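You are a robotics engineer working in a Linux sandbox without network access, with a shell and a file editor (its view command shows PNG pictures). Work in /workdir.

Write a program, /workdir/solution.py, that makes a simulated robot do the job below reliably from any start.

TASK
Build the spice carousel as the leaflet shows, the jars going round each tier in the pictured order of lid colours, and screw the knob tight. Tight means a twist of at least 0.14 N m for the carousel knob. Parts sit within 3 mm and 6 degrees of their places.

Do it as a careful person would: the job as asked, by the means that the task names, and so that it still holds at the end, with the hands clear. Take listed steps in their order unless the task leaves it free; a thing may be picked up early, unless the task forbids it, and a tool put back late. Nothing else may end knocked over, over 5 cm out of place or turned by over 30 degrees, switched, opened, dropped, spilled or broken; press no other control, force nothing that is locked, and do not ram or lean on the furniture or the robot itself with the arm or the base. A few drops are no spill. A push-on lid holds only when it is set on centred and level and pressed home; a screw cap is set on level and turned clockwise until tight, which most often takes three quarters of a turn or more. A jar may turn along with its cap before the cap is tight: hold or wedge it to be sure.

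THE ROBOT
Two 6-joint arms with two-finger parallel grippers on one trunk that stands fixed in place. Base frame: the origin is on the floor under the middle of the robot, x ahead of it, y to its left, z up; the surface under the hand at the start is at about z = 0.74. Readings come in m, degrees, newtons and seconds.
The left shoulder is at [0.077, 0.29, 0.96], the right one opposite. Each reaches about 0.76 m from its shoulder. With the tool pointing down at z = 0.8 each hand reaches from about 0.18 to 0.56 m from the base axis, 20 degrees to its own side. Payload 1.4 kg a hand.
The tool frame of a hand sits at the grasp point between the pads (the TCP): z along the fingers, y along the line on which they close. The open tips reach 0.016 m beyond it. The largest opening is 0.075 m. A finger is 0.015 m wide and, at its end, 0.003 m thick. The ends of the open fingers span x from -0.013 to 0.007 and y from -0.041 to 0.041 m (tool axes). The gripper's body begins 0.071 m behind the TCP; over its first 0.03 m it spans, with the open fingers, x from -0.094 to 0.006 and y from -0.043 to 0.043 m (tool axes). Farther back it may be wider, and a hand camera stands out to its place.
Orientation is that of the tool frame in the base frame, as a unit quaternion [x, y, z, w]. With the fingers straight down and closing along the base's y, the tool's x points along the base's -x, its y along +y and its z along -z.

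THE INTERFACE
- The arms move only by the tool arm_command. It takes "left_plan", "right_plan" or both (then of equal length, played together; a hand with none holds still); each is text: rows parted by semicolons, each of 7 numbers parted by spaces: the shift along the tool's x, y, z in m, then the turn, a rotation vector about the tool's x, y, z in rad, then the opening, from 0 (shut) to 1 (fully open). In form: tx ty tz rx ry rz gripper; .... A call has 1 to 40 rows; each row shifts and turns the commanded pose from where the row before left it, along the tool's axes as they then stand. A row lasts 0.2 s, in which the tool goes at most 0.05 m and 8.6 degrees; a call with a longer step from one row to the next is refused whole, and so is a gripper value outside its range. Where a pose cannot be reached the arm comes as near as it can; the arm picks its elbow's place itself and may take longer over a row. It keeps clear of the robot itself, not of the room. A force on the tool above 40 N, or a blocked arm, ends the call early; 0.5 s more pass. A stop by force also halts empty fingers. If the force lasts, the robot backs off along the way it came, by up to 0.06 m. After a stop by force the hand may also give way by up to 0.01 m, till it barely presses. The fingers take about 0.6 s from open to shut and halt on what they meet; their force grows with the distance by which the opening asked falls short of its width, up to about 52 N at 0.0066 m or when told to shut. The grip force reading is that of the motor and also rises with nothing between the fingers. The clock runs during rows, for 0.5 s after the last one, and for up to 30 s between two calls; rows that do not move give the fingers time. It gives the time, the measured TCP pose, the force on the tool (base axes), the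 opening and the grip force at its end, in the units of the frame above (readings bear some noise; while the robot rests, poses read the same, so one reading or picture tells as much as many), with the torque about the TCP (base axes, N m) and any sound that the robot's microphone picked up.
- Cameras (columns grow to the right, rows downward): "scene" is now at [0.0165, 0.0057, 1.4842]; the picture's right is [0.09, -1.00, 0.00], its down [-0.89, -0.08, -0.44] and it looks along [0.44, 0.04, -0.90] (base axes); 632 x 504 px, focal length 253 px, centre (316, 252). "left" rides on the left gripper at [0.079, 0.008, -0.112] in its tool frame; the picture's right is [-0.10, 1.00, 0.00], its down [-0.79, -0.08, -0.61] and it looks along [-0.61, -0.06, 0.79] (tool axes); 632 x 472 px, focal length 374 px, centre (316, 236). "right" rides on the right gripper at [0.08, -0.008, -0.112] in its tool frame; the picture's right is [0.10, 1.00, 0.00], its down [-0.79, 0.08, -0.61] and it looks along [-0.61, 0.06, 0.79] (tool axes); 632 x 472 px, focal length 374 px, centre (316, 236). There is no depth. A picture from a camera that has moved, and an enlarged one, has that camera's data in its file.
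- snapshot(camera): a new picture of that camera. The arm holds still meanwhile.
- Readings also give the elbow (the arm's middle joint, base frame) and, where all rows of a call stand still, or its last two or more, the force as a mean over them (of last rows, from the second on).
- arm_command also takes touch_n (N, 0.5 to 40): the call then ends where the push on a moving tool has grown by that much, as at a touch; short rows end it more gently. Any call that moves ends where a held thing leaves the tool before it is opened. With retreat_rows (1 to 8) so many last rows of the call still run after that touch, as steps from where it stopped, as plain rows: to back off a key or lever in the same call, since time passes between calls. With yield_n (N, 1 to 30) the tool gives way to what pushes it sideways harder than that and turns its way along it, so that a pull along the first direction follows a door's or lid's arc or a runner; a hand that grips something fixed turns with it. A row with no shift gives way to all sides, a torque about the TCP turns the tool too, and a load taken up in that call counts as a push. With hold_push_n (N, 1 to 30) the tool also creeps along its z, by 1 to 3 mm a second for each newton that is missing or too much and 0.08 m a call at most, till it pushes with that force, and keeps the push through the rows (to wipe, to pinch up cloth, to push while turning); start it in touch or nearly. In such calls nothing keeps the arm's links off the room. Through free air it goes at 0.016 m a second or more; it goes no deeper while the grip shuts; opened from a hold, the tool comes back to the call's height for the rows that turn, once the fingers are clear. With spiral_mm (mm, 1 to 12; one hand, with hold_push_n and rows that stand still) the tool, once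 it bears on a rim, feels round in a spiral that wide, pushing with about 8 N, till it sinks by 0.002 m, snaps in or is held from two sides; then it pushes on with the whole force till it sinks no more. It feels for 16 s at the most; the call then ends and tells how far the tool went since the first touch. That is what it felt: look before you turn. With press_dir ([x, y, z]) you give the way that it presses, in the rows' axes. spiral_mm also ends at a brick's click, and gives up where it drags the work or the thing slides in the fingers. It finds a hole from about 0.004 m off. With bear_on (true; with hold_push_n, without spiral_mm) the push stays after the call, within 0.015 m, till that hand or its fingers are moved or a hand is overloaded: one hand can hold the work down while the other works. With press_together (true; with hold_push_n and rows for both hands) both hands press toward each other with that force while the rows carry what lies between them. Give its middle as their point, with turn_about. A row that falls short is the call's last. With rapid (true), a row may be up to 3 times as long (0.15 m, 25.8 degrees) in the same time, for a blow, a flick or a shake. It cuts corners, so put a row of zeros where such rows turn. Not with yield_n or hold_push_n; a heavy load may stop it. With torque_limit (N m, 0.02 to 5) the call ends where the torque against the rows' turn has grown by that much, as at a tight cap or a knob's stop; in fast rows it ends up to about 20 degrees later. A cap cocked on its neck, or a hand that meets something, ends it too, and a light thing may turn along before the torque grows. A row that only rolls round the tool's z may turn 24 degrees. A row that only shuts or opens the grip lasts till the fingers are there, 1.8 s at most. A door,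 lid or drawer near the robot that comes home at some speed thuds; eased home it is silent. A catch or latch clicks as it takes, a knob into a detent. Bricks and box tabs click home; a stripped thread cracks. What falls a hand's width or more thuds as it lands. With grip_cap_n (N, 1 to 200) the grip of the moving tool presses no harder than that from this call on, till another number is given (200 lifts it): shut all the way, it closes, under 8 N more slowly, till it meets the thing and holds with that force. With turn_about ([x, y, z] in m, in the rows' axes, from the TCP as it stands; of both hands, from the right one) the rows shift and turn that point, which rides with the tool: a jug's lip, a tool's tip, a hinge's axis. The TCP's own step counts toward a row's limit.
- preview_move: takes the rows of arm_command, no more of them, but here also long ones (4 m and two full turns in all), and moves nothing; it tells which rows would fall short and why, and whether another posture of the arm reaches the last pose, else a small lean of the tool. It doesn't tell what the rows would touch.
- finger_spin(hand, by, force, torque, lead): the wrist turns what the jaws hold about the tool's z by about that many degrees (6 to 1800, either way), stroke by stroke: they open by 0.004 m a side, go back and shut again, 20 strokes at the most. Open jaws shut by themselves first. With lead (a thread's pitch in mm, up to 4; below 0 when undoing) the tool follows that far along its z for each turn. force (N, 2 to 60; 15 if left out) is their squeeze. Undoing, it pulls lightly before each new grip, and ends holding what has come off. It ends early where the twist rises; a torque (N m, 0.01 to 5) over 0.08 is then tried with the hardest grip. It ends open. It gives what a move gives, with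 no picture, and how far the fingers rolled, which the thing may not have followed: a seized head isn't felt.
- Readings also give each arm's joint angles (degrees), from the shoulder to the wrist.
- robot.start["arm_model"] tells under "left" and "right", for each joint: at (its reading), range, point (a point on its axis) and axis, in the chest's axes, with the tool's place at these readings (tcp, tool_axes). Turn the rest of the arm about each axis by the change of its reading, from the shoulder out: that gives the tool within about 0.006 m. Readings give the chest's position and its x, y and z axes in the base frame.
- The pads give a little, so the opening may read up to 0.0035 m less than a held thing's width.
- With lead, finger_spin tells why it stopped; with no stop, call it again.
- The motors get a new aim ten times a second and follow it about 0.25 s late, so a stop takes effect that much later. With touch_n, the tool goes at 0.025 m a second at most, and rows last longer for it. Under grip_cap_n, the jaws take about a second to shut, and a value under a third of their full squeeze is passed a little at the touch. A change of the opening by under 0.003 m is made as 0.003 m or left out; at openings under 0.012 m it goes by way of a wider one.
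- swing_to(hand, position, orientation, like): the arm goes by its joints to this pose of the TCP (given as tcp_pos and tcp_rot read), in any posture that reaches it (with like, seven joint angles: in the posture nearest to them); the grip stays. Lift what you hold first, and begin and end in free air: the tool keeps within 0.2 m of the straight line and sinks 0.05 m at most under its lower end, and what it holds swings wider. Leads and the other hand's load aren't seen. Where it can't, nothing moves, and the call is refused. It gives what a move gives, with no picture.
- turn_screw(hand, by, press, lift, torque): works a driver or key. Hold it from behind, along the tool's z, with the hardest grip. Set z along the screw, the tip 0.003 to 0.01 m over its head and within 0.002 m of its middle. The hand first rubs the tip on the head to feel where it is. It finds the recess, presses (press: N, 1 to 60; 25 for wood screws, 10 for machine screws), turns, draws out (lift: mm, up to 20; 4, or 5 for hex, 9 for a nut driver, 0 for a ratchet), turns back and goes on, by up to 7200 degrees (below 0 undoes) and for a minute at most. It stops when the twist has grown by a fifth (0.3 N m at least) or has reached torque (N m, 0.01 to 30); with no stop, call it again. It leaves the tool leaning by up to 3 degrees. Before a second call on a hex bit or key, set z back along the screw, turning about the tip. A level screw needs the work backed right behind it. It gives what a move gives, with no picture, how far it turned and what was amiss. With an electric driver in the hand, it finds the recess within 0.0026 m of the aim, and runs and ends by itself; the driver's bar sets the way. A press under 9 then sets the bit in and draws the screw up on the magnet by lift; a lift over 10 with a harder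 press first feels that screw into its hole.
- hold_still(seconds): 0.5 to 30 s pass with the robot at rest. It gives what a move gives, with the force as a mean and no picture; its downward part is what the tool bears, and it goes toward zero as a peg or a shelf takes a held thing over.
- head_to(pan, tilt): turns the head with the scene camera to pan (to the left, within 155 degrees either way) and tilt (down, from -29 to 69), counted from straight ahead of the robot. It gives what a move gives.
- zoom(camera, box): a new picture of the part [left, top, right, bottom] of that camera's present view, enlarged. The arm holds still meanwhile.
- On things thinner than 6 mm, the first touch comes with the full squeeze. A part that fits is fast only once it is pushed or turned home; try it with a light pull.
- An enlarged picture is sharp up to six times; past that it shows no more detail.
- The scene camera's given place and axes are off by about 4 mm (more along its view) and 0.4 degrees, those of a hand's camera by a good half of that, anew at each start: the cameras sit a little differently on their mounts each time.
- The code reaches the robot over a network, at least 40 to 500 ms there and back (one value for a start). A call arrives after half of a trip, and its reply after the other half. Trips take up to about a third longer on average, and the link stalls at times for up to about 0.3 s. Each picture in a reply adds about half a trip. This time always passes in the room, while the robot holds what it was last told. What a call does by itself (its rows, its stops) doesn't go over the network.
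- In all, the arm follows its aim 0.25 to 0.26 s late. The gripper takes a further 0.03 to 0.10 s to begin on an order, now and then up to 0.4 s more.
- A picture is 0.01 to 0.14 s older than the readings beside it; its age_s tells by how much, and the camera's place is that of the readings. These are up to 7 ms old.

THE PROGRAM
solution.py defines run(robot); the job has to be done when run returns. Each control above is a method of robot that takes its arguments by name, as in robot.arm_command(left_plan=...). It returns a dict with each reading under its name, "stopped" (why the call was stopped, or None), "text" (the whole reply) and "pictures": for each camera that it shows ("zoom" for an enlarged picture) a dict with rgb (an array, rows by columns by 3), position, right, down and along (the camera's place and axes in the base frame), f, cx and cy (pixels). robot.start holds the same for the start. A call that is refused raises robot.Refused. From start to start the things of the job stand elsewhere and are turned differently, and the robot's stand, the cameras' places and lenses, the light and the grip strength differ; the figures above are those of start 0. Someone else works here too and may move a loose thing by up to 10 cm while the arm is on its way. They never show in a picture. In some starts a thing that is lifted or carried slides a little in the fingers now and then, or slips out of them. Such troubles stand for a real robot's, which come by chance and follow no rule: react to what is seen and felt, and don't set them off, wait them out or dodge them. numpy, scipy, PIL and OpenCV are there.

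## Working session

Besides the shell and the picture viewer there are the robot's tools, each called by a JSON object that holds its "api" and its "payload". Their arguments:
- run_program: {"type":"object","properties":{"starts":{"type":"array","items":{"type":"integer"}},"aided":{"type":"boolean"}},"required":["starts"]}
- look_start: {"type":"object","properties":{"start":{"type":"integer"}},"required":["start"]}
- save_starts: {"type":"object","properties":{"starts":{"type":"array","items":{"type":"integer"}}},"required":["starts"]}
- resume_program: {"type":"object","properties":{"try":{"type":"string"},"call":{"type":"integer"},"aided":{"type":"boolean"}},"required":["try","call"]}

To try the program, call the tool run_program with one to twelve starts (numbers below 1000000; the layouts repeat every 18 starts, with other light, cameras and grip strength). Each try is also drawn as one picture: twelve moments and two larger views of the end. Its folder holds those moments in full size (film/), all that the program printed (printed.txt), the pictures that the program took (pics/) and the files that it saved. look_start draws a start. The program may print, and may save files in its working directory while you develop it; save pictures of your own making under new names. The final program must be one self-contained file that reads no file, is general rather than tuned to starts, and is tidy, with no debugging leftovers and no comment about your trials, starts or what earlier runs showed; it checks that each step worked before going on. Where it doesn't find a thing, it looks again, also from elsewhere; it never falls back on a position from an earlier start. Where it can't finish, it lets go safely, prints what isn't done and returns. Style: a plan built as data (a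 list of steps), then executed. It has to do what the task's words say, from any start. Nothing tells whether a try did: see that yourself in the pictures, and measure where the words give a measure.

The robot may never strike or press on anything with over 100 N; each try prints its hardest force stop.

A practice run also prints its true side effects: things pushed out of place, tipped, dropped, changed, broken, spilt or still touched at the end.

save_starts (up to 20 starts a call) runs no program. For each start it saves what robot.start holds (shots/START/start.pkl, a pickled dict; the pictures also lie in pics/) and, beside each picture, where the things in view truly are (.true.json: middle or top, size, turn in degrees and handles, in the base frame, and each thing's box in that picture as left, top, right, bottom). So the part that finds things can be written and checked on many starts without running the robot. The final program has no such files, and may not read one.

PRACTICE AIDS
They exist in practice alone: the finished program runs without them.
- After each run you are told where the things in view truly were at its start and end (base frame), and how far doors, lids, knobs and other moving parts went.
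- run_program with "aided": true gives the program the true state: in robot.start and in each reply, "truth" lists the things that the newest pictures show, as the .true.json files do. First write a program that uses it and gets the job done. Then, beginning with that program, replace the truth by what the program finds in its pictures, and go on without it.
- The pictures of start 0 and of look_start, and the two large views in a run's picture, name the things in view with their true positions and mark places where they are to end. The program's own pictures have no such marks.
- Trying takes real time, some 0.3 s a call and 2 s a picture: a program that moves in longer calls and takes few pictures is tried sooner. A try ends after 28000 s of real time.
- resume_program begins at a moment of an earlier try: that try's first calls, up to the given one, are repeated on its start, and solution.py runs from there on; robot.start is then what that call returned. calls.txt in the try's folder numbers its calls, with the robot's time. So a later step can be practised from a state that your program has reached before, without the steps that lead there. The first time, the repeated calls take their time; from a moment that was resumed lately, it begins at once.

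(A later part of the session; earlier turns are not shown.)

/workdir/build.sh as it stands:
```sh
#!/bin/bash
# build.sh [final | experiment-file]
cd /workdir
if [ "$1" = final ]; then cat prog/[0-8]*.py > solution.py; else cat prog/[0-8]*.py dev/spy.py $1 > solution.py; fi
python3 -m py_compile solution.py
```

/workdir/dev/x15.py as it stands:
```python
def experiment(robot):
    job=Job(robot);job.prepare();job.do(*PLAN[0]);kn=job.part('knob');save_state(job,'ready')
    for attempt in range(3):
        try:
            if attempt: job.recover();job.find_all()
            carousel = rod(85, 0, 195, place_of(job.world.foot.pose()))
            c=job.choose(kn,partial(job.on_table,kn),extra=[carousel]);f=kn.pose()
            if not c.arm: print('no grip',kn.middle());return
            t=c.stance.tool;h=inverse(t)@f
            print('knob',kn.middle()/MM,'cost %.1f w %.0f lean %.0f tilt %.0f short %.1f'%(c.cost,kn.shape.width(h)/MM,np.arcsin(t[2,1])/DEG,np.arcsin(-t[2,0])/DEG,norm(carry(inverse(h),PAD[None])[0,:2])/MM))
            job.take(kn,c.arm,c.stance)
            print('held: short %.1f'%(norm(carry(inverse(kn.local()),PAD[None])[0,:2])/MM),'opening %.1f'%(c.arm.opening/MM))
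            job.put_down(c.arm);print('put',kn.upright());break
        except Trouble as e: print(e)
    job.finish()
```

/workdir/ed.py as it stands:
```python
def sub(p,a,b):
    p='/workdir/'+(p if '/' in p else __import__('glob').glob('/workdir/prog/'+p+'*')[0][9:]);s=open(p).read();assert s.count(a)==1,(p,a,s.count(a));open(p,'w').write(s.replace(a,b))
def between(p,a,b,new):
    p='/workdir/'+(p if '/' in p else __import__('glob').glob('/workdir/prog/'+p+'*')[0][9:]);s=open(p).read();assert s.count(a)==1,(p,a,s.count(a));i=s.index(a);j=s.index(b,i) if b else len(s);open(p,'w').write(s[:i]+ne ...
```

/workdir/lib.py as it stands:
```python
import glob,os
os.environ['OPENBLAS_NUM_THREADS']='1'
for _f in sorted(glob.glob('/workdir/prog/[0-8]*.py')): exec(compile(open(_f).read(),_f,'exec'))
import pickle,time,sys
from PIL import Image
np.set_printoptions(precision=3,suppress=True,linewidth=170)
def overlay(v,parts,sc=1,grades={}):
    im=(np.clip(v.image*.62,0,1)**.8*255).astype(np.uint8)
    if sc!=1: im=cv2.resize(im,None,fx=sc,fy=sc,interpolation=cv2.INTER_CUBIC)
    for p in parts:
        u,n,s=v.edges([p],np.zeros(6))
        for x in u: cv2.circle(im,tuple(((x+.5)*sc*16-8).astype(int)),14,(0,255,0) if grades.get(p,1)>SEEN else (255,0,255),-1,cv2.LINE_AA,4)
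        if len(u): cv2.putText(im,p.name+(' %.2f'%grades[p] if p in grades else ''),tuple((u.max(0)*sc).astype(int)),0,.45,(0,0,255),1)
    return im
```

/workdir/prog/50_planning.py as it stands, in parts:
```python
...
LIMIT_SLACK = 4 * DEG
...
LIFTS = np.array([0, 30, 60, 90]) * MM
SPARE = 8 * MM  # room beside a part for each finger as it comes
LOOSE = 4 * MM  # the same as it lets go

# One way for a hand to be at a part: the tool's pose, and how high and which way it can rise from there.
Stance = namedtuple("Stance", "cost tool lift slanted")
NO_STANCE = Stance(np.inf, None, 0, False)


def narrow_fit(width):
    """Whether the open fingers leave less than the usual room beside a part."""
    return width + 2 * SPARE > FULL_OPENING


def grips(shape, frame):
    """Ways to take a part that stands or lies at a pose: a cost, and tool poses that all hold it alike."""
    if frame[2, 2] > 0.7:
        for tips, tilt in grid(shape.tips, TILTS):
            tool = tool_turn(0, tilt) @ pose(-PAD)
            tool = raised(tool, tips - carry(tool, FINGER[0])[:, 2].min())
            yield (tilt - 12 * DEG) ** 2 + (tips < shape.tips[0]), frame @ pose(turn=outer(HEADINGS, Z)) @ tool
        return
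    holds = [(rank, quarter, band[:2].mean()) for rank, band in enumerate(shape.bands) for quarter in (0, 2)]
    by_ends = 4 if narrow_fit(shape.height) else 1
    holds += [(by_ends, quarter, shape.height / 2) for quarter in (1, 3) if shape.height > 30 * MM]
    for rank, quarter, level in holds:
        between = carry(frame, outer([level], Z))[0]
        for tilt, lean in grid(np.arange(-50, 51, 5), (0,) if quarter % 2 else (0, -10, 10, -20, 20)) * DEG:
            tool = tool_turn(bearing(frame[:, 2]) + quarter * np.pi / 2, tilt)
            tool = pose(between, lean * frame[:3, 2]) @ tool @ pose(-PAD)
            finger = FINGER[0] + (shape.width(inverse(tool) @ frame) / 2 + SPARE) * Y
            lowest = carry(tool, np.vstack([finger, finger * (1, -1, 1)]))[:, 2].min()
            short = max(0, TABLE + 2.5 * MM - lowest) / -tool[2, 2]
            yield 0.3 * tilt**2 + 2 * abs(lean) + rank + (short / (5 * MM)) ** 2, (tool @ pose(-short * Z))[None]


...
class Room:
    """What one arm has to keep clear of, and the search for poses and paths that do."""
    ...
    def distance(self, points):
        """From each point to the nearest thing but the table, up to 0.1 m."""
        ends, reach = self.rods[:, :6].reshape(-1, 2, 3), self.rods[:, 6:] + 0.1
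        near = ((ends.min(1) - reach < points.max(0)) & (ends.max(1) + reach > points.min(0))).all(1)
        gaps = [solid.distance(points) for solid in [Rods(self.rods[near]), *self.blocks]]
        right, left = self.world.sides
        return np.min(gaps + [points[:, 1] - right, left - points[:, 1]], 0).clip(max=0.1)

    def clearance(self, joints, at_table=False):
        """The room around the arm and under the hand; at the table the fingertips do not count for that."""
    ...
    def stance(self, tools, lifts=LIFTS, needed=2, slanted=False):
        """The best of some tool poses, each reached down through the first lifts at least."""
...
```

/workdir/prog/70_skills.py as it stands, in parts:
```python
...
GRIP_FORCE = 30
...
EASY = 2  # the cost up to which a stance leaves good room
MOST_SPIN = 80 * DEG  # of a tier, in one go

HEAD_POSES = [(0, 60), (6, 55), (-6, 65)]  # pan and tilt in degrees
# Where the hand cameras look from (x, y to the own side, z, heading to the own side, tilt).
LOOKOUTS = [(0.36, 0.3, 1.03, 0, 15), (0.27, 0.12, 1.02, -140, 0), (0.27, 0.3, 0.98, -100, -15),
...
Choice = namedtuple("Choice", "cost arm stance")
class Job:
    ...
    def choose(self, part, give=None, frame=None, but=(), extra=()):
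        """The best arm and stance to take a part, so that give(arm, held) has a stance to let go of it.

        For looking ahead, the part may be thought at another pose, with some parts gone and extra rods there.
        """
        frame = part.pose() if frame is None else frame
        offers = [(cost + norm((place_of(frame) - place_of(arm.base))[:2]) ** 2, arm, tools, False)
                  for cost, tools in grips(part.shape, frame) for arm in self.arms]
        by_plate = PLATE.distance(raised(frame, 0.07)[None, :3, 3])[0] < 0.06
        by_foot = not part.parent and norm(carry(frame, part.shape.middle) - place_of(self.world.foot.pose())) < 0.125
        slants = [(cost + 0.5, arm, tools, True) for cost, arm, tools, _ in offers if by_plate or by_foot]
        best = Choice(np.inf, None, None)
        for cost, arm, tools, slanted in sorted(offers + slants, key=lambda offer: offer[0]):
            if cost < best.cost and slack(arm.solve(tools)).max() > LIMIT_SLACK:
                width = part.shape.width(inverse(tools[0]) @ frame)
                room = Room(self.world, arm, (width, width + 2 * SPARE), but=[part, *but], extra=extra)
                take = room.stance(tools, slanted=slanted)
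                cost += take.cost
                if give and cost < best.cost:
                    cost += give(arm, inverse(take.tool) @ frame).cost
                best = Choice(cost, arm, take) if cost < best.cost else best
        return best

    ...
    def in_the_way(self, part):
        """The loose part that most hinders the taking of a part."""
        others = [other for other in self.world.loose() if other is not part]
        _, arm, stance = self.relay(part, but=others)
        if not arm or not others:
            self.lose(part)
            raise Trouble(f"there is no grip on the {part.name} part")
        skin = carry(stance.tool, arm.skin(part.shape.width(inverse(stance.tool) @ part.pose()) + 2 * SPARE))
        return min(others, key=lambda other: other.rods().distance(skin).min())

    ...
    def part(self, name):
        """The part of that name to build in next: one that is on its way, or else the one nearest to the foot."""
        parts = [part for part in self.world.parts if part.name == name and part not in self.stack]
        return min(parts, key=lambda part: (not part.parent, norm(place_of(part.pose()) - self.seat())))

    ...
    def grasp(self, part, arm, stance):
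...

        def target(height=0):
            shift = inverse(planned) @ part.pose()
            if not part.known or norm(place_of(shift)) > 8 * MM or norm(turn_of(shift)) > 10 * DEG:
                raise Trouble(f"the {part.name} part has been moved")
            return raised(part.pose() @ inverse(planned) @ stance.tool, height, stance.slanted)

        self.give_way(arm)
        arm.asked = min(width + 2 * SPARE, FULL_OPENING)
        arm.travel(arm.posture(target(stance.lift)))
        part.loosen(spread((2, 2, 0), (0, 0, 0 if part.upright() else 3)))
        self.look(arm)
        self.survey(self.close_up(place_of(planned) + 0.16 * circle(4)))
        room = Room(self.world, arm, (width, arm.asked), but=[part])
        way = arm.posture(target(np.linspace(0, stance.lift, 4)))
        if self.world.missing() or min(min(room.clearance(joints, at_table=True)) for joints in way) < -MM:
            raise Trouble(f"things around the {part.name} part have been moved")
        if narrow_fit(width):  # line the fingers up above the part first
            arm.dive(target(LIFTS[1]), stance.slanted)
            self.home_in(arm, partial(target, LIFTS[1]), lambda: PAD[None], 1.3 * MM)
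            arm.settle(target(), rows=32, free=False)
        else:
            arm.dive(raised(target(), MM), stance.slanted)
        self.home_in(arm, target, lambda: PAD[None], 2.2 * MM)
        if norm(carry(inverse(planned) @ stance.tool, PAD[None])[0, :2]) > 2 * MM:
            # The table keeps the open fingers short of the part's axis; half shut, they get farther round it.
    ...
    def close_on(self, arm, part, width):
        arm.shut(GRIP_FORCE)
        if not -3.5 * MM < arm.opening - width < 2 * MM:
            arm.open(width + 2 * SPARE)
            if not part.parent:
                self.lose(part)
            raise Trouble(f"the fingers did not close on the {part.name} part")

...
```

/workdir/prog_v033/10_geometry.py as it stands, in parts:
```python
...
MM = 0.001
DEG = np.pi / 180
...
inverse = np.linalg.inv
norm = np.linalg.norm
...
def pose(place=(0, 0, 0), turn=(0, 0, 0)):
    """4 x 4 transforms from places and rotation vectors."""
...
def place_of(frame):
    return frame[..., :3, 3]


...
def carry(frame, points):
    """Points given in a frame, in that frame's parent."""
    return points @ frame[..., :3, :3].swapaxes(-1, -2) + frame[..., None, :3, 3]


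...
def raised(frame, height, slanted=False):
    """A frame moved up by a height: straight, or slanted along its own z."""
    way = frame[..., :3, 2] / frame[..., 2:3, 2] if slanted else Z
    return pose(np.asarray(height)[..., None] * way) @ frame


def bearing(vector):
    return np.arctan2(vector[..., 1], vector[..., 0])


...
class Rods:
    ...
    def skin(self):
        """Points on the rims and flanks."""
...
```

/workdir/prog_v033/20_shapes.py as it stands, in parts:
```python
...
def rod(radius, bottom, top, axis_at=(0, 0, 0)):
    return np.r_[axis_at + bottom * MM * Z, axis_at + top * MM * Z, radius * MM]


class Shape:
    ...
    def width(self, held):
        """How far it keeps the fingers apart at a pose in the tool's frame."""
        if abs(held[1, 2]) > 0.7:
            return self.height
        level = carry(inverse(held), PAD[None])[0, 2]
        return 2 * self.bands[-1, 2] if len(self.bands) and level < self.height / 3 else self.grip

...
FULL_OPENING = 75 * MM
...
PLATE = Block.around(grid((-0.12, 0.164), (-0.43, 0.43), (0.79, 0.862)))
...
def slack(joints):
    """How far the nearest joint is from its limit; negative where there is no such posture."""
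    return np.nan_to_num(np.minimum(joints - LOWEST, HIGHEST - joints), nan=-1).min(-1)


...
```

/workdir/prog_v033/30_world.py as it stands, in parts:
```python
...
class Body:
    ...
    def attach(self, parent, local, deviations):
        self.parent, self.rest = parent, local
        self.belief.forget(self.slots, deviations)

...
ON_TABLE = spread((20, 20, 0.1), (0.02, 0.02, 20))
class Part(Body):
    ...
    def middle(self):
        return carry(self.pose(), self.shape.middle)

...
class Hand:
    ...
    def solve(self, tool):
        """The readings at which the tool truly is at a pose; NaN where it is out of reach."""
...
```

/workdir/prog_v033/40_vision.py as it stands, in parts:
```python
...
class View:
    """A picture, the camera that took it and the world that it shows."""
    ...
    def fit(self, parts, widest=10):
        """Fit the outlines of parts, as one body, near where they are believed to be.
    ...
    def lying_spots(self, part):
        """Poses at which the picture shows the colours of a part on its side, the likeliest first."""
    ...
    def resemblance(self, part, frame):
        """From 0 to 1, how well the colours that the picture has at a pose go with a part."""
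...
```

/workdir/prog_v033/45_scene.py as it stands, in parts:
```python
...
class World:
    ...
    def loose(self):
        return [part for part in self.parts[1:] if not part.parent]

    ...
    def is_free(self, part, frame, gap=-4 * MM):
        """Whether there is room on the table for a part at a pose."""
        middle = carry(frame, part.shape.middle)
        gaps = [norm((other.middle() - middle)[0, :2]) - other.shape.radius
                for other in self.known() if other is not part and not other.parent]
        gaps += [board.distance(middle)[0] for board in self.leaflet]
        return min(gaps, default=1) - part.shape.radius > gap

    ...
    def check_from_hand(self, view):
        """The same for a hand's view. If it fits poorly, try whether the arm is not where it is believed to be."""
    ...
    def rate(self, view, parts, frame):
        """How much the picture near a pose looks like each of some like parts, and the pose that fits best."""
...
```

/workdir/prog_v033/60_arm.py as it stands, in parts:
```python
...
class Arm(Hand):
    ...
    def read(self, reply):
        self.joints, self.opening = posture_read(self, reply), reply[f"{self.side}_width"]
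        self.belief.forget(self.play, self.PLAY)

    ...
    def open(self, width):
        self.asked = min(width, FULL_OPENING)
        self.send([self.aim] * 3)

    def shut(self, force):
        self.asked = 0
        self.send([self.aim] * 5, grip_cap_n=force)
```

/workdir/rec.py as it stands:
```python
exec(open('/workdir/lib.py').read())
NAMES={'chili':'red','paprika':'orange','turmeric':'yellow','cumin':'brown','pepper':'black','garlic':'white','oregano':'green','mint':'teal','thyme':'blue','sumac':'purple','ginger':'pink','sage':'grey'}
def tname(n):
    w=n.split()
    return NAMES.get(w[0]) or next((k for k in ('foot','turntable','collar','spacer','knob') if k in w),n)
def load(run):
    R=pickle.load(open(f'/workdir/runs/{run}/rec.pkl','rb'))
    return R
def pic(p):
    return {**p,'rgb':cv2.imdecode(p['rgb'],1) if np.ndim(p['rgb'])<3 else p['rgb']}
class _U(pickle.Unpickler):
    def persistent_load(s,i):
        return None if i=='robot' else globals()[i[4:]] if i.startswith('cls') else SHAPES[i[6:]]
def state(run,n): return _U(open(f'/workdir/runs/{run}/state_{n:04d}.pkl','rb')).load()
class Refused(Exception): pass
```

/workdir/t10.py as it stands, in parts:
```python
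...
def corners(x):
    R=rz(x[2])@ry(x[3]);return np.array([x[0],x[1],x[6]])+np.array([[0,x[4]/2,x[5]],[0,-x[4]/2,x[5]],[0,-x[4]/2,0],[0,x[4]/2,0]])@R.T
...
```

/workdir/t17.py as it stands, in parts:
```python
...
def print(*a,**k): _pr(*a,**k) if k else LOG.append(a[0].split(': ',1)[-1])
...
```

```bash
cd /workdir && grep -v "^      follow" runs/036_start1063/dev.txt | cut -c1-220 | sed -n '/state at call.*ready/,$p' | head -14; echo; grep "search\|state at" runs/036_start1045/dev.txt | cut -c1-420;  grep -v "^      follow" runs/036_start1045/dev.txt | cut -c1-200 | sed -n '/state at call.*ready/,$p' | head -24; ls runs/036_start1063/*.pkl
cat > t88.py <<'E'
exec(open('rec.py').read())
run=sys.argv[1];n=int(glob.glob(f'runs/{run}/state_*')[0][-8:-4])
R={r[0]:r for r in load(run)};job=state(run,n);w=job.world;kn=job.part('knob');L,Rt=job.arms
if len(sys.argv)>2:
    k=int(sys.argv[2]);Rt.read(R[k-1][3]);v=View(w,Rt.camera,pic(R[k][3]['pictures']['right']));w.check_from_hand(v)
f=kn.pose();print(kn.middle(),bearing(f[:,2])/DEG,w.belief.mean[Rt.offsets]/DEG,w.belief.mean[Rt.stand]/MM)
others=[o for o in w.loose() if o is not kn];carousel = rod(85, 0, 195, place_of(job.world.foot.pose()))
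for c,t in grips(kn.shape,f):
    h=inverse(t[0])@f;wd=kn.shape.width(h)
    for arm in job.arms:
        J=arm.solve(raised(t[:,None],LIFTS,True))[0]
        if slack(J[:2]).min()<0: continue
        out=[]
        for sp in (8,4):
          for kw in (dict(but=[kn],extra=[carousel]),dict(but=[kn]+others)):
            room=Room(w,arm,(wd,wd+2*sp*MM),**kw);out.append(np.array([room.clearance(j,True) for j in J[:2]]).min(0)/MM)
        if np.array(out).min(1).max()>0: print(arm.side[0],'c %.1f w %.0f lean %.0f x'%(c,wd/MM,np.arcsin(t[0][2,1])/DEG),t[0][:3,0].round(1),'slack',(slack(J)/DEG).round(),'8:',out[0].round(),out[1].round(),'4:',out[2].round(),out[3].round())
E
python3 t88.py 036_start1063 32
```

```text
=== state at call 29 ready t=74 cpu=18
PRINT knob [[ 181.44 -200.14  755.42]] cost 9.3 w 24 lean -20 tilt -15 short 7.6
   choice knob right cost 2.32 tilt -15 head -65 lift 90 slant 1 at [ 192.53 -226.69  751.8 ]
#30 90.2s arm_command {'right_plan': 40} F[0.6, 0.7, 1.4] T[-0.05, 0.05, 0.05] w40.0 g0 
#31 91.3s arm_command {'right_plan': 1} F[-0.1, 0.7, -0.7] T[0.02, 0.03, -0.02] w40.0 g0 
#32 92.5s swing_to {'hand': 'right'} F[-0.2, 0.0, -2.1] T[0.0, 0.0, -0.02] w40.0 g0 
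#33 view right: knob 0.95 blue 0.90 green 0.91 grey 0.89 turntable 1.00 | missing []
#34 view scene: green 0.94 black 0.97 foot 0.99 blue 0.96 knob 1.00 | missing []
PRINT things around the knob part have been moved
PRINT no grip [[ 0.18 -0.2   0.76]]
PRINT calls 34 t 92.5 cpu 30

#15 search found [('foot', [349.0, -11.0], ''), ('collar', [268.0, 197.0], ''), ('turntable', [394.0, -391.0], ''), ('white', [223.0, 266.0], ''), ('black', [211.0, -66.0], ''), ('brown', [392.0, -132.0], ''), ('yellow', [519.0, 106.0], ''), ('orange', [488.0, -57.0], ''), ('red', [195.0, 26.0], ''), ('spacer', [359.0, 164.0], ''), ('turntable', [468.0, 430.0], ''), ('collar', [266.0, 125.0], ''), ('grey', [380.0, -2
#18 search found [] missing ['knob']
#21 search found [] missing ['knob']
#26 search found [] missing ['knob']
#29 search found [] missing ['knob']
=== state at call 29 ('take_stock', 'parts') t=66 cpu=17
#39 search found [] missing ['knob']
#42 search found [] missing ['knob']
#45 search found [] missing ['knob']
#48 search found [] missing ['knob']
#51 search found [] missing ['knob']
#54 search found [] missing ['knob']
#59 search found [('knob', [192.0, -232.0], 'lying')] missing []
=== state at call 59 ready t=126 cpu=25
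=== state at call 59 ready t=126 cpu=25
PRINT knob [[ 181.06 -205.18  755.42]] cost 10.0 w 24 lean -20 tilt -24 short 8.8
   choice knob right cost 1.84 tilt -24 head -65 lift 90 slant 1 at [ 191.79 -231.88  751.8 ]
#60 141.6s arm_command {'right_plan': 39} F[-0.5, -0.4, -0.5] T[0.04, -0.01, 0.01] w39.9 g0 
#61 142.4s swing_to {'hand': 'right'} F[-1.0, -0.7, 0.0] T[0.03, -0.03, 0.05] w39.9 g0 
#62 view right: knob 0.95 blue 0.94 green 0.77 grey 0.63 turntable 1.00 | missing []
#63 view scene: blue 0.95 green 0.94 foot 1.00 black 0.91 knob 1.00 grey 0.97 brown 0.99 | missing []
#64 147.0s arm_command {'right_plan': 15} F[1.3, -0.2, -0.5] T[0.03, 0.01, 0.0] w39.9 g0 
#65 view right: knob 0.96 blue 0.74 | missing []
#66 148.2s swing_to {'hand': 'right'} F[0.5, -0.1, 0.5] T[-0.01, 0.02, -0.01] w39.9 g0 
#67 152.3s arm_command {'right_plan': 17, 'rapid': True} F[0.0, -0.1, -0.5] T[0.03, -0.01, 0.0] w39.9 g0 
      settle right err [ 0.04  0.26 -0.27  0.43 -0.06 -0.2 ] mm [-0.25 -0.01  0.18] bias [ 0.02  0.13 -0.13  0.21 -0.03 -0.1 ]
#68 view right: knob 0.96 blue 0.74 | missing []
#69 154.1s arm_command {'right_plan': 3} F[-0.7, -0.3, -0.6] T[-0.01, 0.02, -0.03] w30.0 g0 
#70 158.2s arm_command {'right_plan': 17, 'rapid': True} F[2.0, -0.9, -0.4] T[-0.04, 0.02, 0.0] w30.0 g0 
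      settle right err [-0.01 -0.29 -0.23  0.44 -0.06  0.13] mm [ 1.12 -0.22  1.26] bias [ 0.02  0.13 -0.13  0.21 -0.03 -0.1 ]
#71 160.3s arm_command {'right_plan': 5, 'grip_cap_n': 30} F[-0.5, 0.4, 0.1] T[0.0, 0.05, -0.02] w23.3 g26 
#72 164.0s arm_command {'right_plan': 15} F[2.7, -0.4, -1.4] T[-0.03, 0.01, 0.0] w23.3 g31 
#73 view right: knob 0.88 blue 0.93 green 0.73 grey 0.68 turntable 0.95 | missing []
PRINT held: short 4.3 opening 23.3
   bring cost 2.46 tilt -25 head -260 lift 90 to [ 500.   -211.27  751.8 ]
#74 view scene: brown 0.96 grey 0.93 orange 0.96 turntable 0.98 foot 1.00 blue 1.00 | missing []
#75 172.9s arm_command {'right_plan': 36} F[0.0, -1.1, -0.3] T[0.02, 0.03, -0.01] w23.3 g30 
#76 173.8s swing_to {'hand': 'right'} F[-0.1, 0.2, -1.6] T[0.02, 0.03, 0.0] w23.3 g31 
runs/036_start1063/rec.pkl
runs/036_start1063/state_0029.pklTraceback (most recent call last):
  File "/workdir/t88.py", line 5, in <module>
    k=int(sys.argv[2]);Rt.read(R[k-1][3]);v=View(w,Rt.camera,pic(R[k][3]['pictures']['right']));w.check_from_hand(v)
                                                                 ~~~~~~~~~~~~~~~~~~~^^^^^^^^^
KeyError: 'right'
```

```bash
cd /workdir && python3 t88.py 036_start1063 33; python3 - <<'E'
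import cv2,numpy as np
d='runs/036_start1045/'
a=cv2.imread(d+'ov_0015s.jpg');print(a.shape)
h,w=a.shape[:2]
ims=[cv2.resize(a[h//2:,w//2:w//2+w//4],(632,472))]+[cv2.resize(cv2.imread(d+f),(632,472)) for f in ('ov_0026s.jpg','ov_0029s.jpg','ov_0059s.jpg')]
cv2.imwrite('pics/m1.jpg',np.vstack([np.hstack(ims[:2]),np.hstack(ims[2:])]))
E
```

```text
[[ 0.182 -0.2    0.755]] 111.73661289805229 [ 0.206  0.284  0.163  2.769 -0.301 -4.775] [13.594 -3.516 -1.53  -9.114 -6.557  2.288]
r c 6.7 w 24 lean -20 x [-0.2  0.8  0.5] slack [37. 39. 29. 20.] 8: [2. 7.] [2. 7.] 4: [6. 8.] [6. 8.]
r c 5.9 w 24 lean -20 x [-0.2  0.9  0.5] slack [35. 40. 32. 23.] 8: [ 2. 16.] [ 2. 16.] 4: [ 5. 17.] [ 5. 17.]
r c 5.2 w 24 lean -20 x [-0.2  0.9  0.4] slack [33. 38. 34. 25.] 8: [ 1. 25.] [ 1. 25.] 4: [ 4. 26.] [ 4. 26.]
r c 4.6 w 24 lean -20 x [-0.3  0.9  0.3] slack [32. 36. 35. 27.] 8: [-0. 34.] [-0. 34.] 4: [ 3. 35.] [ 3. 35.]
r c 4.1 w 24 lean -20 x [-0.3  0.9  0.3] slack [31. 35. 36. 28.] 8: [-1. 42.] [-1. 42.] 4: [ 2. 44.] [ 2. 44.]
r c 3.6 w 24 lean -20 x [-0.3  0.9  0.2] slack [30. 34. 37. 28.] 8: [-3. 49.] [-3. 49.] 4: [ 0. 50.] [ 0. 50.]
l c 1.1 w 58 lean 0 x [-0.7 -0.3  0.6] slack [ 13.   5. -57. -57.] 8: [-29.   7.] [6. 7.] 4: [-29.   7.] [7. 7.]
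r c 1.1 w 58 lean 0 x [-0.7 -0.3  0.6] slack [36. 27. 18.  9.] 8: [-32.   7.] [2. 7.] 4: [-32.   7.] [4. 7.]
l c 1.1 w 58 lean 0 x [-0.8 -0.3  0.6] slack [ 17.  12.   2. -57.] 8: [-17.  17.] [ 4. 17.] 4: [-17.  17.] [ 5. 17.]
r c 1.1 w 58 lean 0 x [-0.8 -0.3  0.6] slack [40. 32. 23. 15.] 8: [-25.  17.] [-0. 17.] 4: [-25.  17.] [ 1. 17.]
l c 1.1 w 58 lean 0 x [-0.8 -0.3  0.5] slack [19. 16.  9. -8.] 8: [-15.  27.] [ 2. 27.] 4: [-11.  27.] [ 3. 27.]
l c 1.1 w 58 lean 0 x [-0.8 -0.3  0.4] slack [21. 18. 13.  4.] 8: [-10.  37.] [-1. 37.] 4: [-10.  37.] [ 1. 37.]
(1008, 2528, 3)
```

View /workdir/pics/m1.jpg

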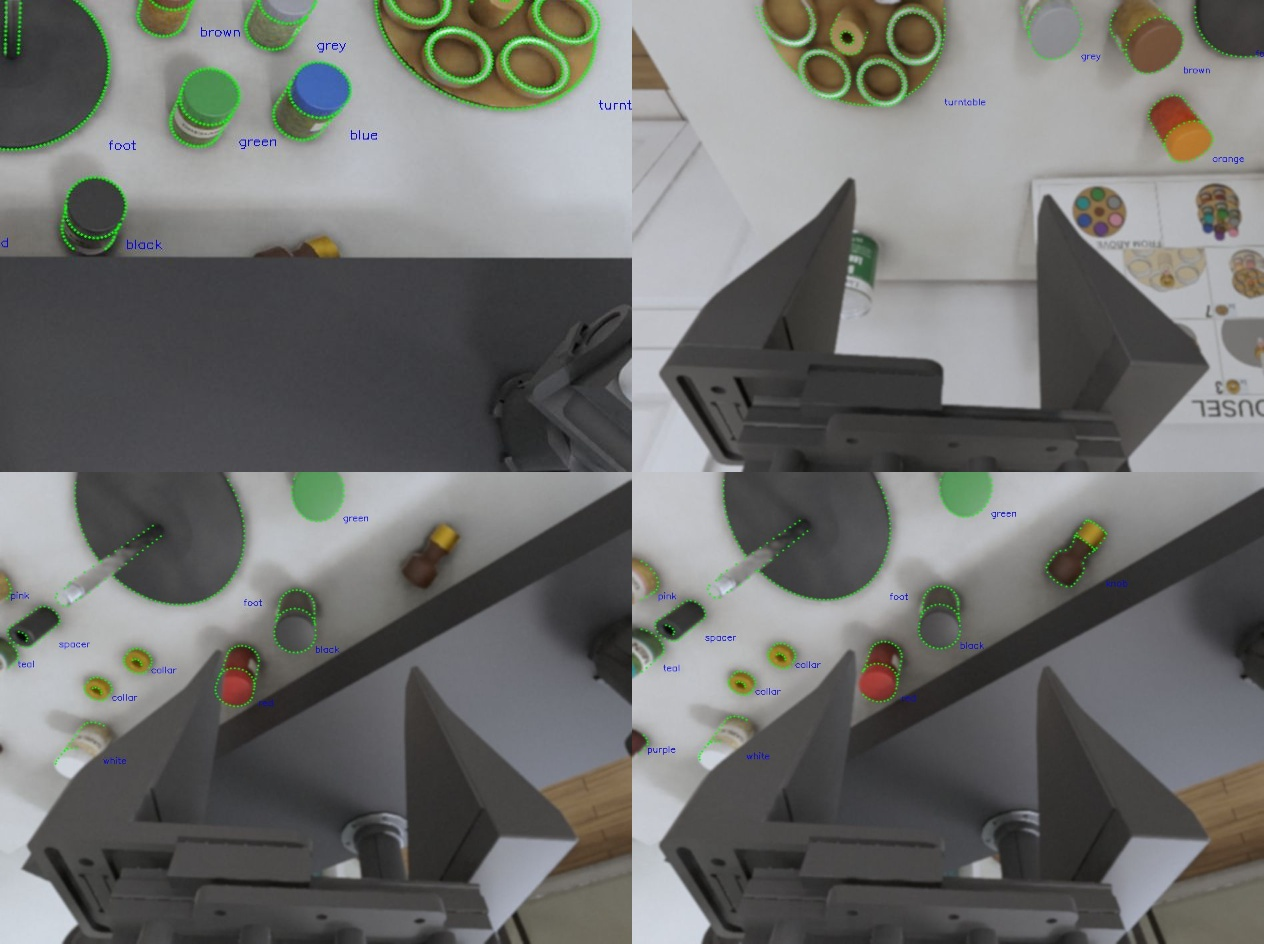

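```bash
cd /workdir && cat > e1.py <<'E'
from ed import *
sub('50','''# One way for a hand to be at a part: the tool's pose, and how high and which way it can rise from there.
Stance = namedtuple("Stance", "cost tool lift slanted")
NO_STANCE = Stance(np.inf, None, 0, False)


def narrow_fit(width):
    """Whether the open fingers leave less than the usual room beside a part."""
    return width + 2 * SPARE > FULL_OPENING
''','''# One way for a hand to be at a part: the tool's pose, how high and which way it can rise, and the fingers' opening.
Stance = namedtuple("Stance", "cost tool lift slanted opening", defaults=[FULL_OPENING])
NO_STANCE = Stance(np.inf, None, 0, False)
''')
sub('50','by_ends = 4 if narrow_fit(shape.height) else 1','by_ends = 4 if shape.height + 2 * SPARE > FULL_OPENING else 1')
between('70','''        offers = [(cost + norm((place_of(frame) - place_of(arm.base))''','''                cost += take.cost''','''        by_plate = PLATE.distance(raised(frame, 0.07)[None, :3, 3])[0] < 0.06
        by_foot = not part.parent and norm(carry(frame, part.shape.middle) - place_of(self.world.foot.pose())) < 0.125
        offers = [(cost + toll + norm((place_of(frame) - place_of(arm.base))[:2]) ** 2, arm, tools, slanted, spare)
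                  for toll, slanted, spare in (APPROACHES if by_plate or by_foot else APPROACHES[:1])
                  for cost, tools in grips(part.shape, frame) for arm in self.arms]
        best = Choice(np.inf, None, None)
        for cost, arm, tools, slanted, spare in sorted(offers, key=lambda offer: offer[0]):
            if cost < best.cost and slack(arm.solve(tools)).max() > LIMIT_SLACK:
                width = part.shape.width(inverse(tools[0]) @ frame)
                opening = min(width + 2 * spare, FULL_OPENING)
                room = Room(self.world, arm, (width, opening), but=[part, *but], extra=extra)
                take = room.stance(tools, slanted=slanted)._replace(opening=opening)
''')
sub('70','''MOST_SPIN = 80 * DEG  # of a tier, in one go
''','''MOST_SPIN = 80 * DEG  # of a tier, in one go
# Ways to come to a part (cost, whether slanted, room beside it); all but the first are for tight corners.
APPROACHES = [(0, False, SPARE), (0.5, True, SPARE), (2.5, False, LOOSE), (3, True, LOOSE)]
''')
sub('70','''arm.skin(part.shape.width(inverse(stance.tool) @ part.pose()) + 2 * SPARE))''','''arm.skin(stance.opening))''')
sub('70','''        arm.asked = min(width + 2 * SPARE, FULL_OPENING)
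''','''        arm.asked = stance.opening
''')
sub('70','''        if narrow_fit(width):  # line the fingers up above the part first''','''        if stance.opening - width < SPARE + LOOSE:  # with little room, the fingers line up above the part first''')
sub('70','''        arm.shut(GRIP_FORCE)
        if not -3.5 * MM < arm.opening - width < 2 * MM:
            arm.open(width + 2 * SPARE)
''','''        opening = arm.asked
        arm.shut(GRIP_FORCE)
        if not -3.5 * MM < arm.opening - width < 2 * MM:
            arm.open(opening)
''')
E
python3 e1.py; grep -n "narrow_fit" prog/*; cat > t89.py <<'E'
exec(open('rec.py').read())
run='036_start1045'
R={r[0]:r for r in load(run)};job=state(run,29);w=job.world;kn=job.part('knob');L,Rt=job.arms
v=View(w,Rt.camera,pic(R[29][3]['pictures']['right']))
for f in v.lying_spots(kn)[:14]:
    kn.attach(None,f,ON_TABLE);fit=v.fit([kn],widest=4*MM*v.focal/norm(place_of(f)-v.eye))
    ws,g=w.rate(v,[kn],f);print(carry(f,kn.shape.middle)/MM,round(bearing(f[:,2])/DEG),w.is_free(kn,f),fit and (round(fit.grade,2),fit.count,round(v.resemblance(kn,fit.frame),2)),ws,carry(g,kn.shape.middle)/MM,round(bearing(g[:,2])/DEG))
E
python3 t89.py; sed -n 1,150p prog/40_vision.py
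```

```text
[[ 183.003 -207.737  755.425]] 120 True (np.float64(0.78), 53, np.float64(0.9)) [0.173] [[ 183.176 -204.419  755.425]] 119
[[ 184.247 -204.759  755.425]] 108 True (np.float64(0.79), 53, np.float64(0.9)) [0.324] [[ 181.282 -204.958  755.425]] 111
[[ 187.95  -203.527  755.425]] 96 True (np.float64(0.75), 54, np.float64(0.9)) [0.278] [[ 181.32  -204.904  755.425]] 111
[[ 182.142 -210.379  755.425]] 132 True (np.float64(0.65), 58, np.float64(0.91)) [0.175] [[ 183.193 -204.466  755.425]] 120
[[ 179.527 -214.562  755.425]] 144 True (np.float64(0.58), 57, np.float64(0.91)) [0.] [[ 179.527 -214.562  755.425]] 144
[[ 190.175 -202.331  755.425]] 84 True (np.float64(0.51), 57, np.float64(0.94)) [0.] [[ 190.175 -202.331  755.425]] 84
[[ 180.901 -216.182  755.425]] 156 True (np.float64(0.41), 51, np.float64(0.74)) [0.] [[ 180.901 -216.182  755.425]] 156
[[ 182.043 -219.285  755.425]] 168 True (np.float64(0.4), 46, np.float64(0.65)) [0.] [[ 182.043 -219.285  755.425]] 168
[[ 190.894 -203.249  755.425]] 72 True (np.float64(0.44), 60, np.float64(0.92)) [0.] [[ 190.894 -203.249  755.425]] 72
[[ 182.801 -222.     755.425]] 180 True (np.float64(0.47), 50, np.float64(0.6)) [0.] [[ 182.801 -222.     755.425]] 180
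[[ 194.018 -206.505  755.425]] 60 True (np.float64(0.43), 59, np.float64(0.58)) [0.] [[ 194.018 -206.505  755.425]] 60
[[ 183.012 -222.509  755.425]] -168 True (np.float64(0.46), 47, np.float64(0.62)) [0.] [[ 183.012 -222.509  755.425]] -168
[[ 184.561 -225.079  755.425]] -156 True (np.float64(0.44), 53, np.float64(0.59)) [0.] [[ 184.561 -225.079  755.425]] -156
[[ 199.286 -210.351  755.425]] 48 True (np.float64(0.35), 61, np.float64(0.57)) [0.] [[ 199.286 -210.351  755.425]] 48

# ---------------------------------------------------------------------------- pictures

WORKSPACE = ((0.14, 0.80), (-0.64, 0.64))
CELL = 2 * MM
EDGE_BIAS = 0.15 * MM
LOST, SEEN, SURE = 0.45, 0.6, 0.8  # grades: the share of its outline that a part shows
Fit = namedtuple("Fit", "grade count frame motion weight pull")


def camera_pose(picture):
    axes = np.column_stack([picture["right"], picture["down"], picture["along"]])
    return pose(picture["position"], Rotation.from_matrix(axes).as_rotvec())


def likeness(colours, wanted):
    """From 0 to 1; lenient on brightness, strict on hue."""
    ratio = np.log((colours + 0.1) / (np.asarray(wanted, np.float32) + 0.1))
    light = ratio.mean(-1, keepdims=True)
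    return np.exp(-((ratio - light) ** 2).sum(-1) / 0.08 - light[..., 0] ** 2 / 0.2)


def contrast(one, other):
    """From 0 to 1, for colours relative to the table's."""
    step = one - other
    light = step.mean(-1, keepdims=True)
    size = np.sqrt(light[..., 0] ** 2 + 2 * ((step - light) ** 2).mean(-1)) / ((one + other).mean(-1) / 2 + 0.25)
    return size / (size + 0.05)


def best_sample(score, cov, count, random):
    """The draw from a normal distribution that scores best, found by narrowing in on it."""
    values, vectors = np.linalg.eigh(cov)
    root = vectors * np.sqrt(np.maximum(values, 0))
    best = np.zeros(len(cov))
    for width in (1.5, 0.6, 0.25, 0.1):
        draws = np.vstack([best, best + width * random.standard_normal((count, len(cov)))])
        best = draws[(score(draws @ root.T) - 0.002 * (draws**2).sum(1)).argmax()]
    return root @ best


class View:
    """A picture, the camera that took it and the world that it shows."""

    def __init__(self, world, camera, picture):
        self.world, self.camera, self.focal = world, camera, float(picture["f"])
        self.centre = np.array([picture["cx"], picture["cy"]]) - 0.5
        self.image = cv2.GaussianBlur(np.asarray(picture["rgb"], np.float32), (0, 0), 0.7)
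        self.screens = world.screens(camera)
        self.refresh()
        table = grid(*[np.arange(*span, 0.015) for span in WORKSPACE], (TABLE,))
        colours = self.colours(table[self.shows(table)])
        self.image /= np.median(colours if len(colours) > 20 else self.image.reshape(-1, 3), 0) + 1

    def refresh(self):
        self.frame = self.camera.pose()
        self.eye = place_of(self.frame)

    def project(self, points):
        local = (points - self.eye) @ self.frame[:3, :3]
        return self.centre + self.focal * local[..., :2] / np.maximum(local[..., 2:], 1e-4)

    def sample(self, pixels):
        """The colours at an array of pixels; black outside the picture."""
        if not pixels.size:
            return np.zeros(pixels.shape[:-1] + (3,))
        sheet = np.atleast_3d(pixels.clip(-9, 9999).astype(np.float32)).reshape(len(pixels), -1, 2)
        return cv2.remap(self.image, sheet, None, cv2.INTER_LINEAR).reshape(pixels.shape[:-1] + (3,))

    def colours(self, points):
        return self.sample(self.project(points))

    def shows(self, points, ignored=None):
        """Which points lie in the picture with nothing in front of them."""
        pixels = self.project(points)
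        shown = ((pixels > 6) & (pixels < np.array(self.image.shape[1::-1]) - 7)).all(1)
        if shown.any():
            for solid in self.screens + [self.world.rods(but=[ignored])]:
                shown[shown] = ~solid.hides(points[shown], self.eye, 2 * MM)
        return shown

    def edges(self, parts, twist):
        """The outlines in view of parts that twist about the first one: pixels, normals, slopes."""
        pivot = twisted(parts[0].pose(), twist)
        outlines = [part.outline(self, pivot @ inverse(parts[0].pose()) @ part.pose()) for part in parts]
        points, tangents = map(np.vstack, zip(*outlines))
        pixels = self.project(points)
        normals = (self.project(points + 0.1 * MM * tangents) - pixels)[:, ::-1] * (1, -1)
        normals /= norm(normals, axis=1, keepdims=True) + 1e-12
        depth = (points - self.eye) @ self.frame[:3, 2]
        slope = np.c_[self.focal * normals, -(normals * (pixels - self.centre)).sum(1)] / depth[:, None]
        slope = slope @ self.frame[:3, :3].T
        return pixels, normals, np.c_[slope, np.cross(points - place_of(pivot), slope)]

    def across(self, pixels, normals, reach):
        """The contrast at every half pixel along the normals, from -reach to reach."""
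        steps = np.arange(-2 * reach - 2, 2 * reach + 3) / 2
        line = pixels[:, None] + steps[:, None] * normals[:, None]
        along = (normals[:, ::-1] * (1, -1))[:, None]
        colours = sum(self.sample(line + shift * along) for shift in (-1.5, 0, 1.5)) / 3
        return contrast(colours[:, 4:], colours[:, :-4])

    def fit(self, parts, widest=10):
        """Fit the outlines of parts, as one body, near where they are believed to be.

        The search spreads by widest pixels at most. Gives None if too little is in view.
        """
        frame = parts[0].pose()
        pixels, normals, slopes = self.edges(parts, np.zeros(6))
        if len(pixels) < 12:
            return None
        motion = motion_at(place_of(frame), parts[0].motion() - self.camera.motion())
        cov = motion @ self.world.belief.cov @ motion.T + np.diag(spread(0.15, 0.05) ** 2)
        doubt = np.sqrt(((slopes @ cov) * slopes).sum(1).mean())
        width = min(doubt, widest)
        reach = int(3 * width) + 3
        strength, rows = self.across(pixels, normals, reach), np.arange(len(pixels))
        strength = cv2.GaussianBlur(strength, (0, 1), 0.5 + width / 4)

        def score(twists):
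            steps = np.rint(2 * (twists @ slopes.T + reach)).astype(int)
            return strength[rows, steps.clip(0, 4 * reach)].mean(1)

        twist = best_sample(score, cov * (width / doubt) ** 2, 400, self.world.random)
        unit = np.hypot(0.7, 0.2 * MM * self.focal / norm(place_of(frame) - self.eye))
        for blurs in ((5, 4, 3, 2.5, 2), (2, 1.5, 1, 1)):
            pixels, normals, slopes = self.edges(parts, twist)
            if len(pixels) < 12:
                return None
            offsets, heights = peaks(self.across(pixels, normals, 8))
            offsets += (slopes @ twist)[:, None]
            for blur in np.minimum(blurs, 1 + width) * unit:
                weights = heights**2 * np.exp(-((offsets - (slopes @ twist)[:, None]) / blur) ** 2 / 2)
                found = np.take_along_axis(offsets, weights.argmax(1)[:, None], 1)[:, 0]
                weights = weights.max(1)
                trust = slopes.T * weights / (unit**2 * np.sqrt(weights.sum() + 1))
                weight, pull = trust @ slopes, trust @ found
                twist = np.linalg.solve(inverse(cov) + weight, pull)
        # An edge's own bias does not average out, and it tells most on distance and turn.
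        grade = np.minimum(weights / 0.2, 1).mean()
        ray, bias = place_of(frame) - self.eye, EDGE_BIAS * (1 + 15 * max(0, SURE - grade))
        floor = block_diag(np.eye(3) + outer(ray, ray) / parts[0].size ** 2, np.eye(3) / parts[0].size ** 2)
        soft = inverse(np.eye(6) + bias**2 * weight @ floor)
        return Fit(grade, len(pixels), twisted(frame, twist), motion, soft @ weight, soft @ pull)

    def accept(self, fit, share=1):
        self.world.belief.update(fit.motion, fit.weight, fit.pull, share)
        self.refresh()

    def calibrate(self, marks):
```

```bash
cd /workdir && sed 's/^def experiment(robot):/APPROACHES=APPROACHES[2:]\ndef experiment(robot):/' dev/x15.py > dev/x16.py && sed -i "s/'opening %.1f'%(c.arm.opening\/MM))/'opening %.1f from %.1f'%(c.arm.opening\/MM,c.stance.opening\/MM))/" dev/x16.py && ./build.sh dev/x16.py && tail -20 solution.py
```

```text
    except Exception:
        say(traceback.format_exc());print(traceback.format_exc().splitlines()[-1])
    finally:
        pickle.dump([(0,'start',{},robot.start)]+_S['rec'],open('rec.pkl','wb'));print('calls',_S['n'],'t',_S['t'],'cpu %.0f'%time.process_time())
APPROACHES=APPROACHES[2:]
def experiment(robot):
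    job=Job(robot);job.prepare();job.do(*PLAN[0]);kn=job.part('knob');save_state(job,'ready')
    for attempt in range(3):
        try:
            if attempt: job.recover();job.find_all()
            carousel = rod(85, 0, 195, place_of(job.world.foot.pose()))
            c=job.choose(kn,partial(job.on_table,kn),extra=[carousel]);f=kn.pose()
            if not c.arm: print('no grip',kn.middle());return
            t=c.stance.tool;h=inverse(t)@f
            print('knob',kn.middle()/MM,'cost %.1f w %.0f lean %.0f tilt %.0f short %.1f'%(c.cost,kn.shape.width(h)/MM,np.arcsin(t[2,1])/DEG,np.arcsin(-t[2,0])/DEG,norm(carry(inverse(h),PAD[None])[0,:2])/MM))
            job.take(kn,c.arm,c.stance)
            print('held: short %.1f'%(norm(carry(inverse(kn.local()),PAD[None])[0,:2])/MM),'opening %.1f from %.1f'%(c.arm.opening/MM,c.stance.opening/MM))
            job.put_down(c.arm);print('put',kn.upright());break
        except Trouble as e: print(e)
    job.finish()
```

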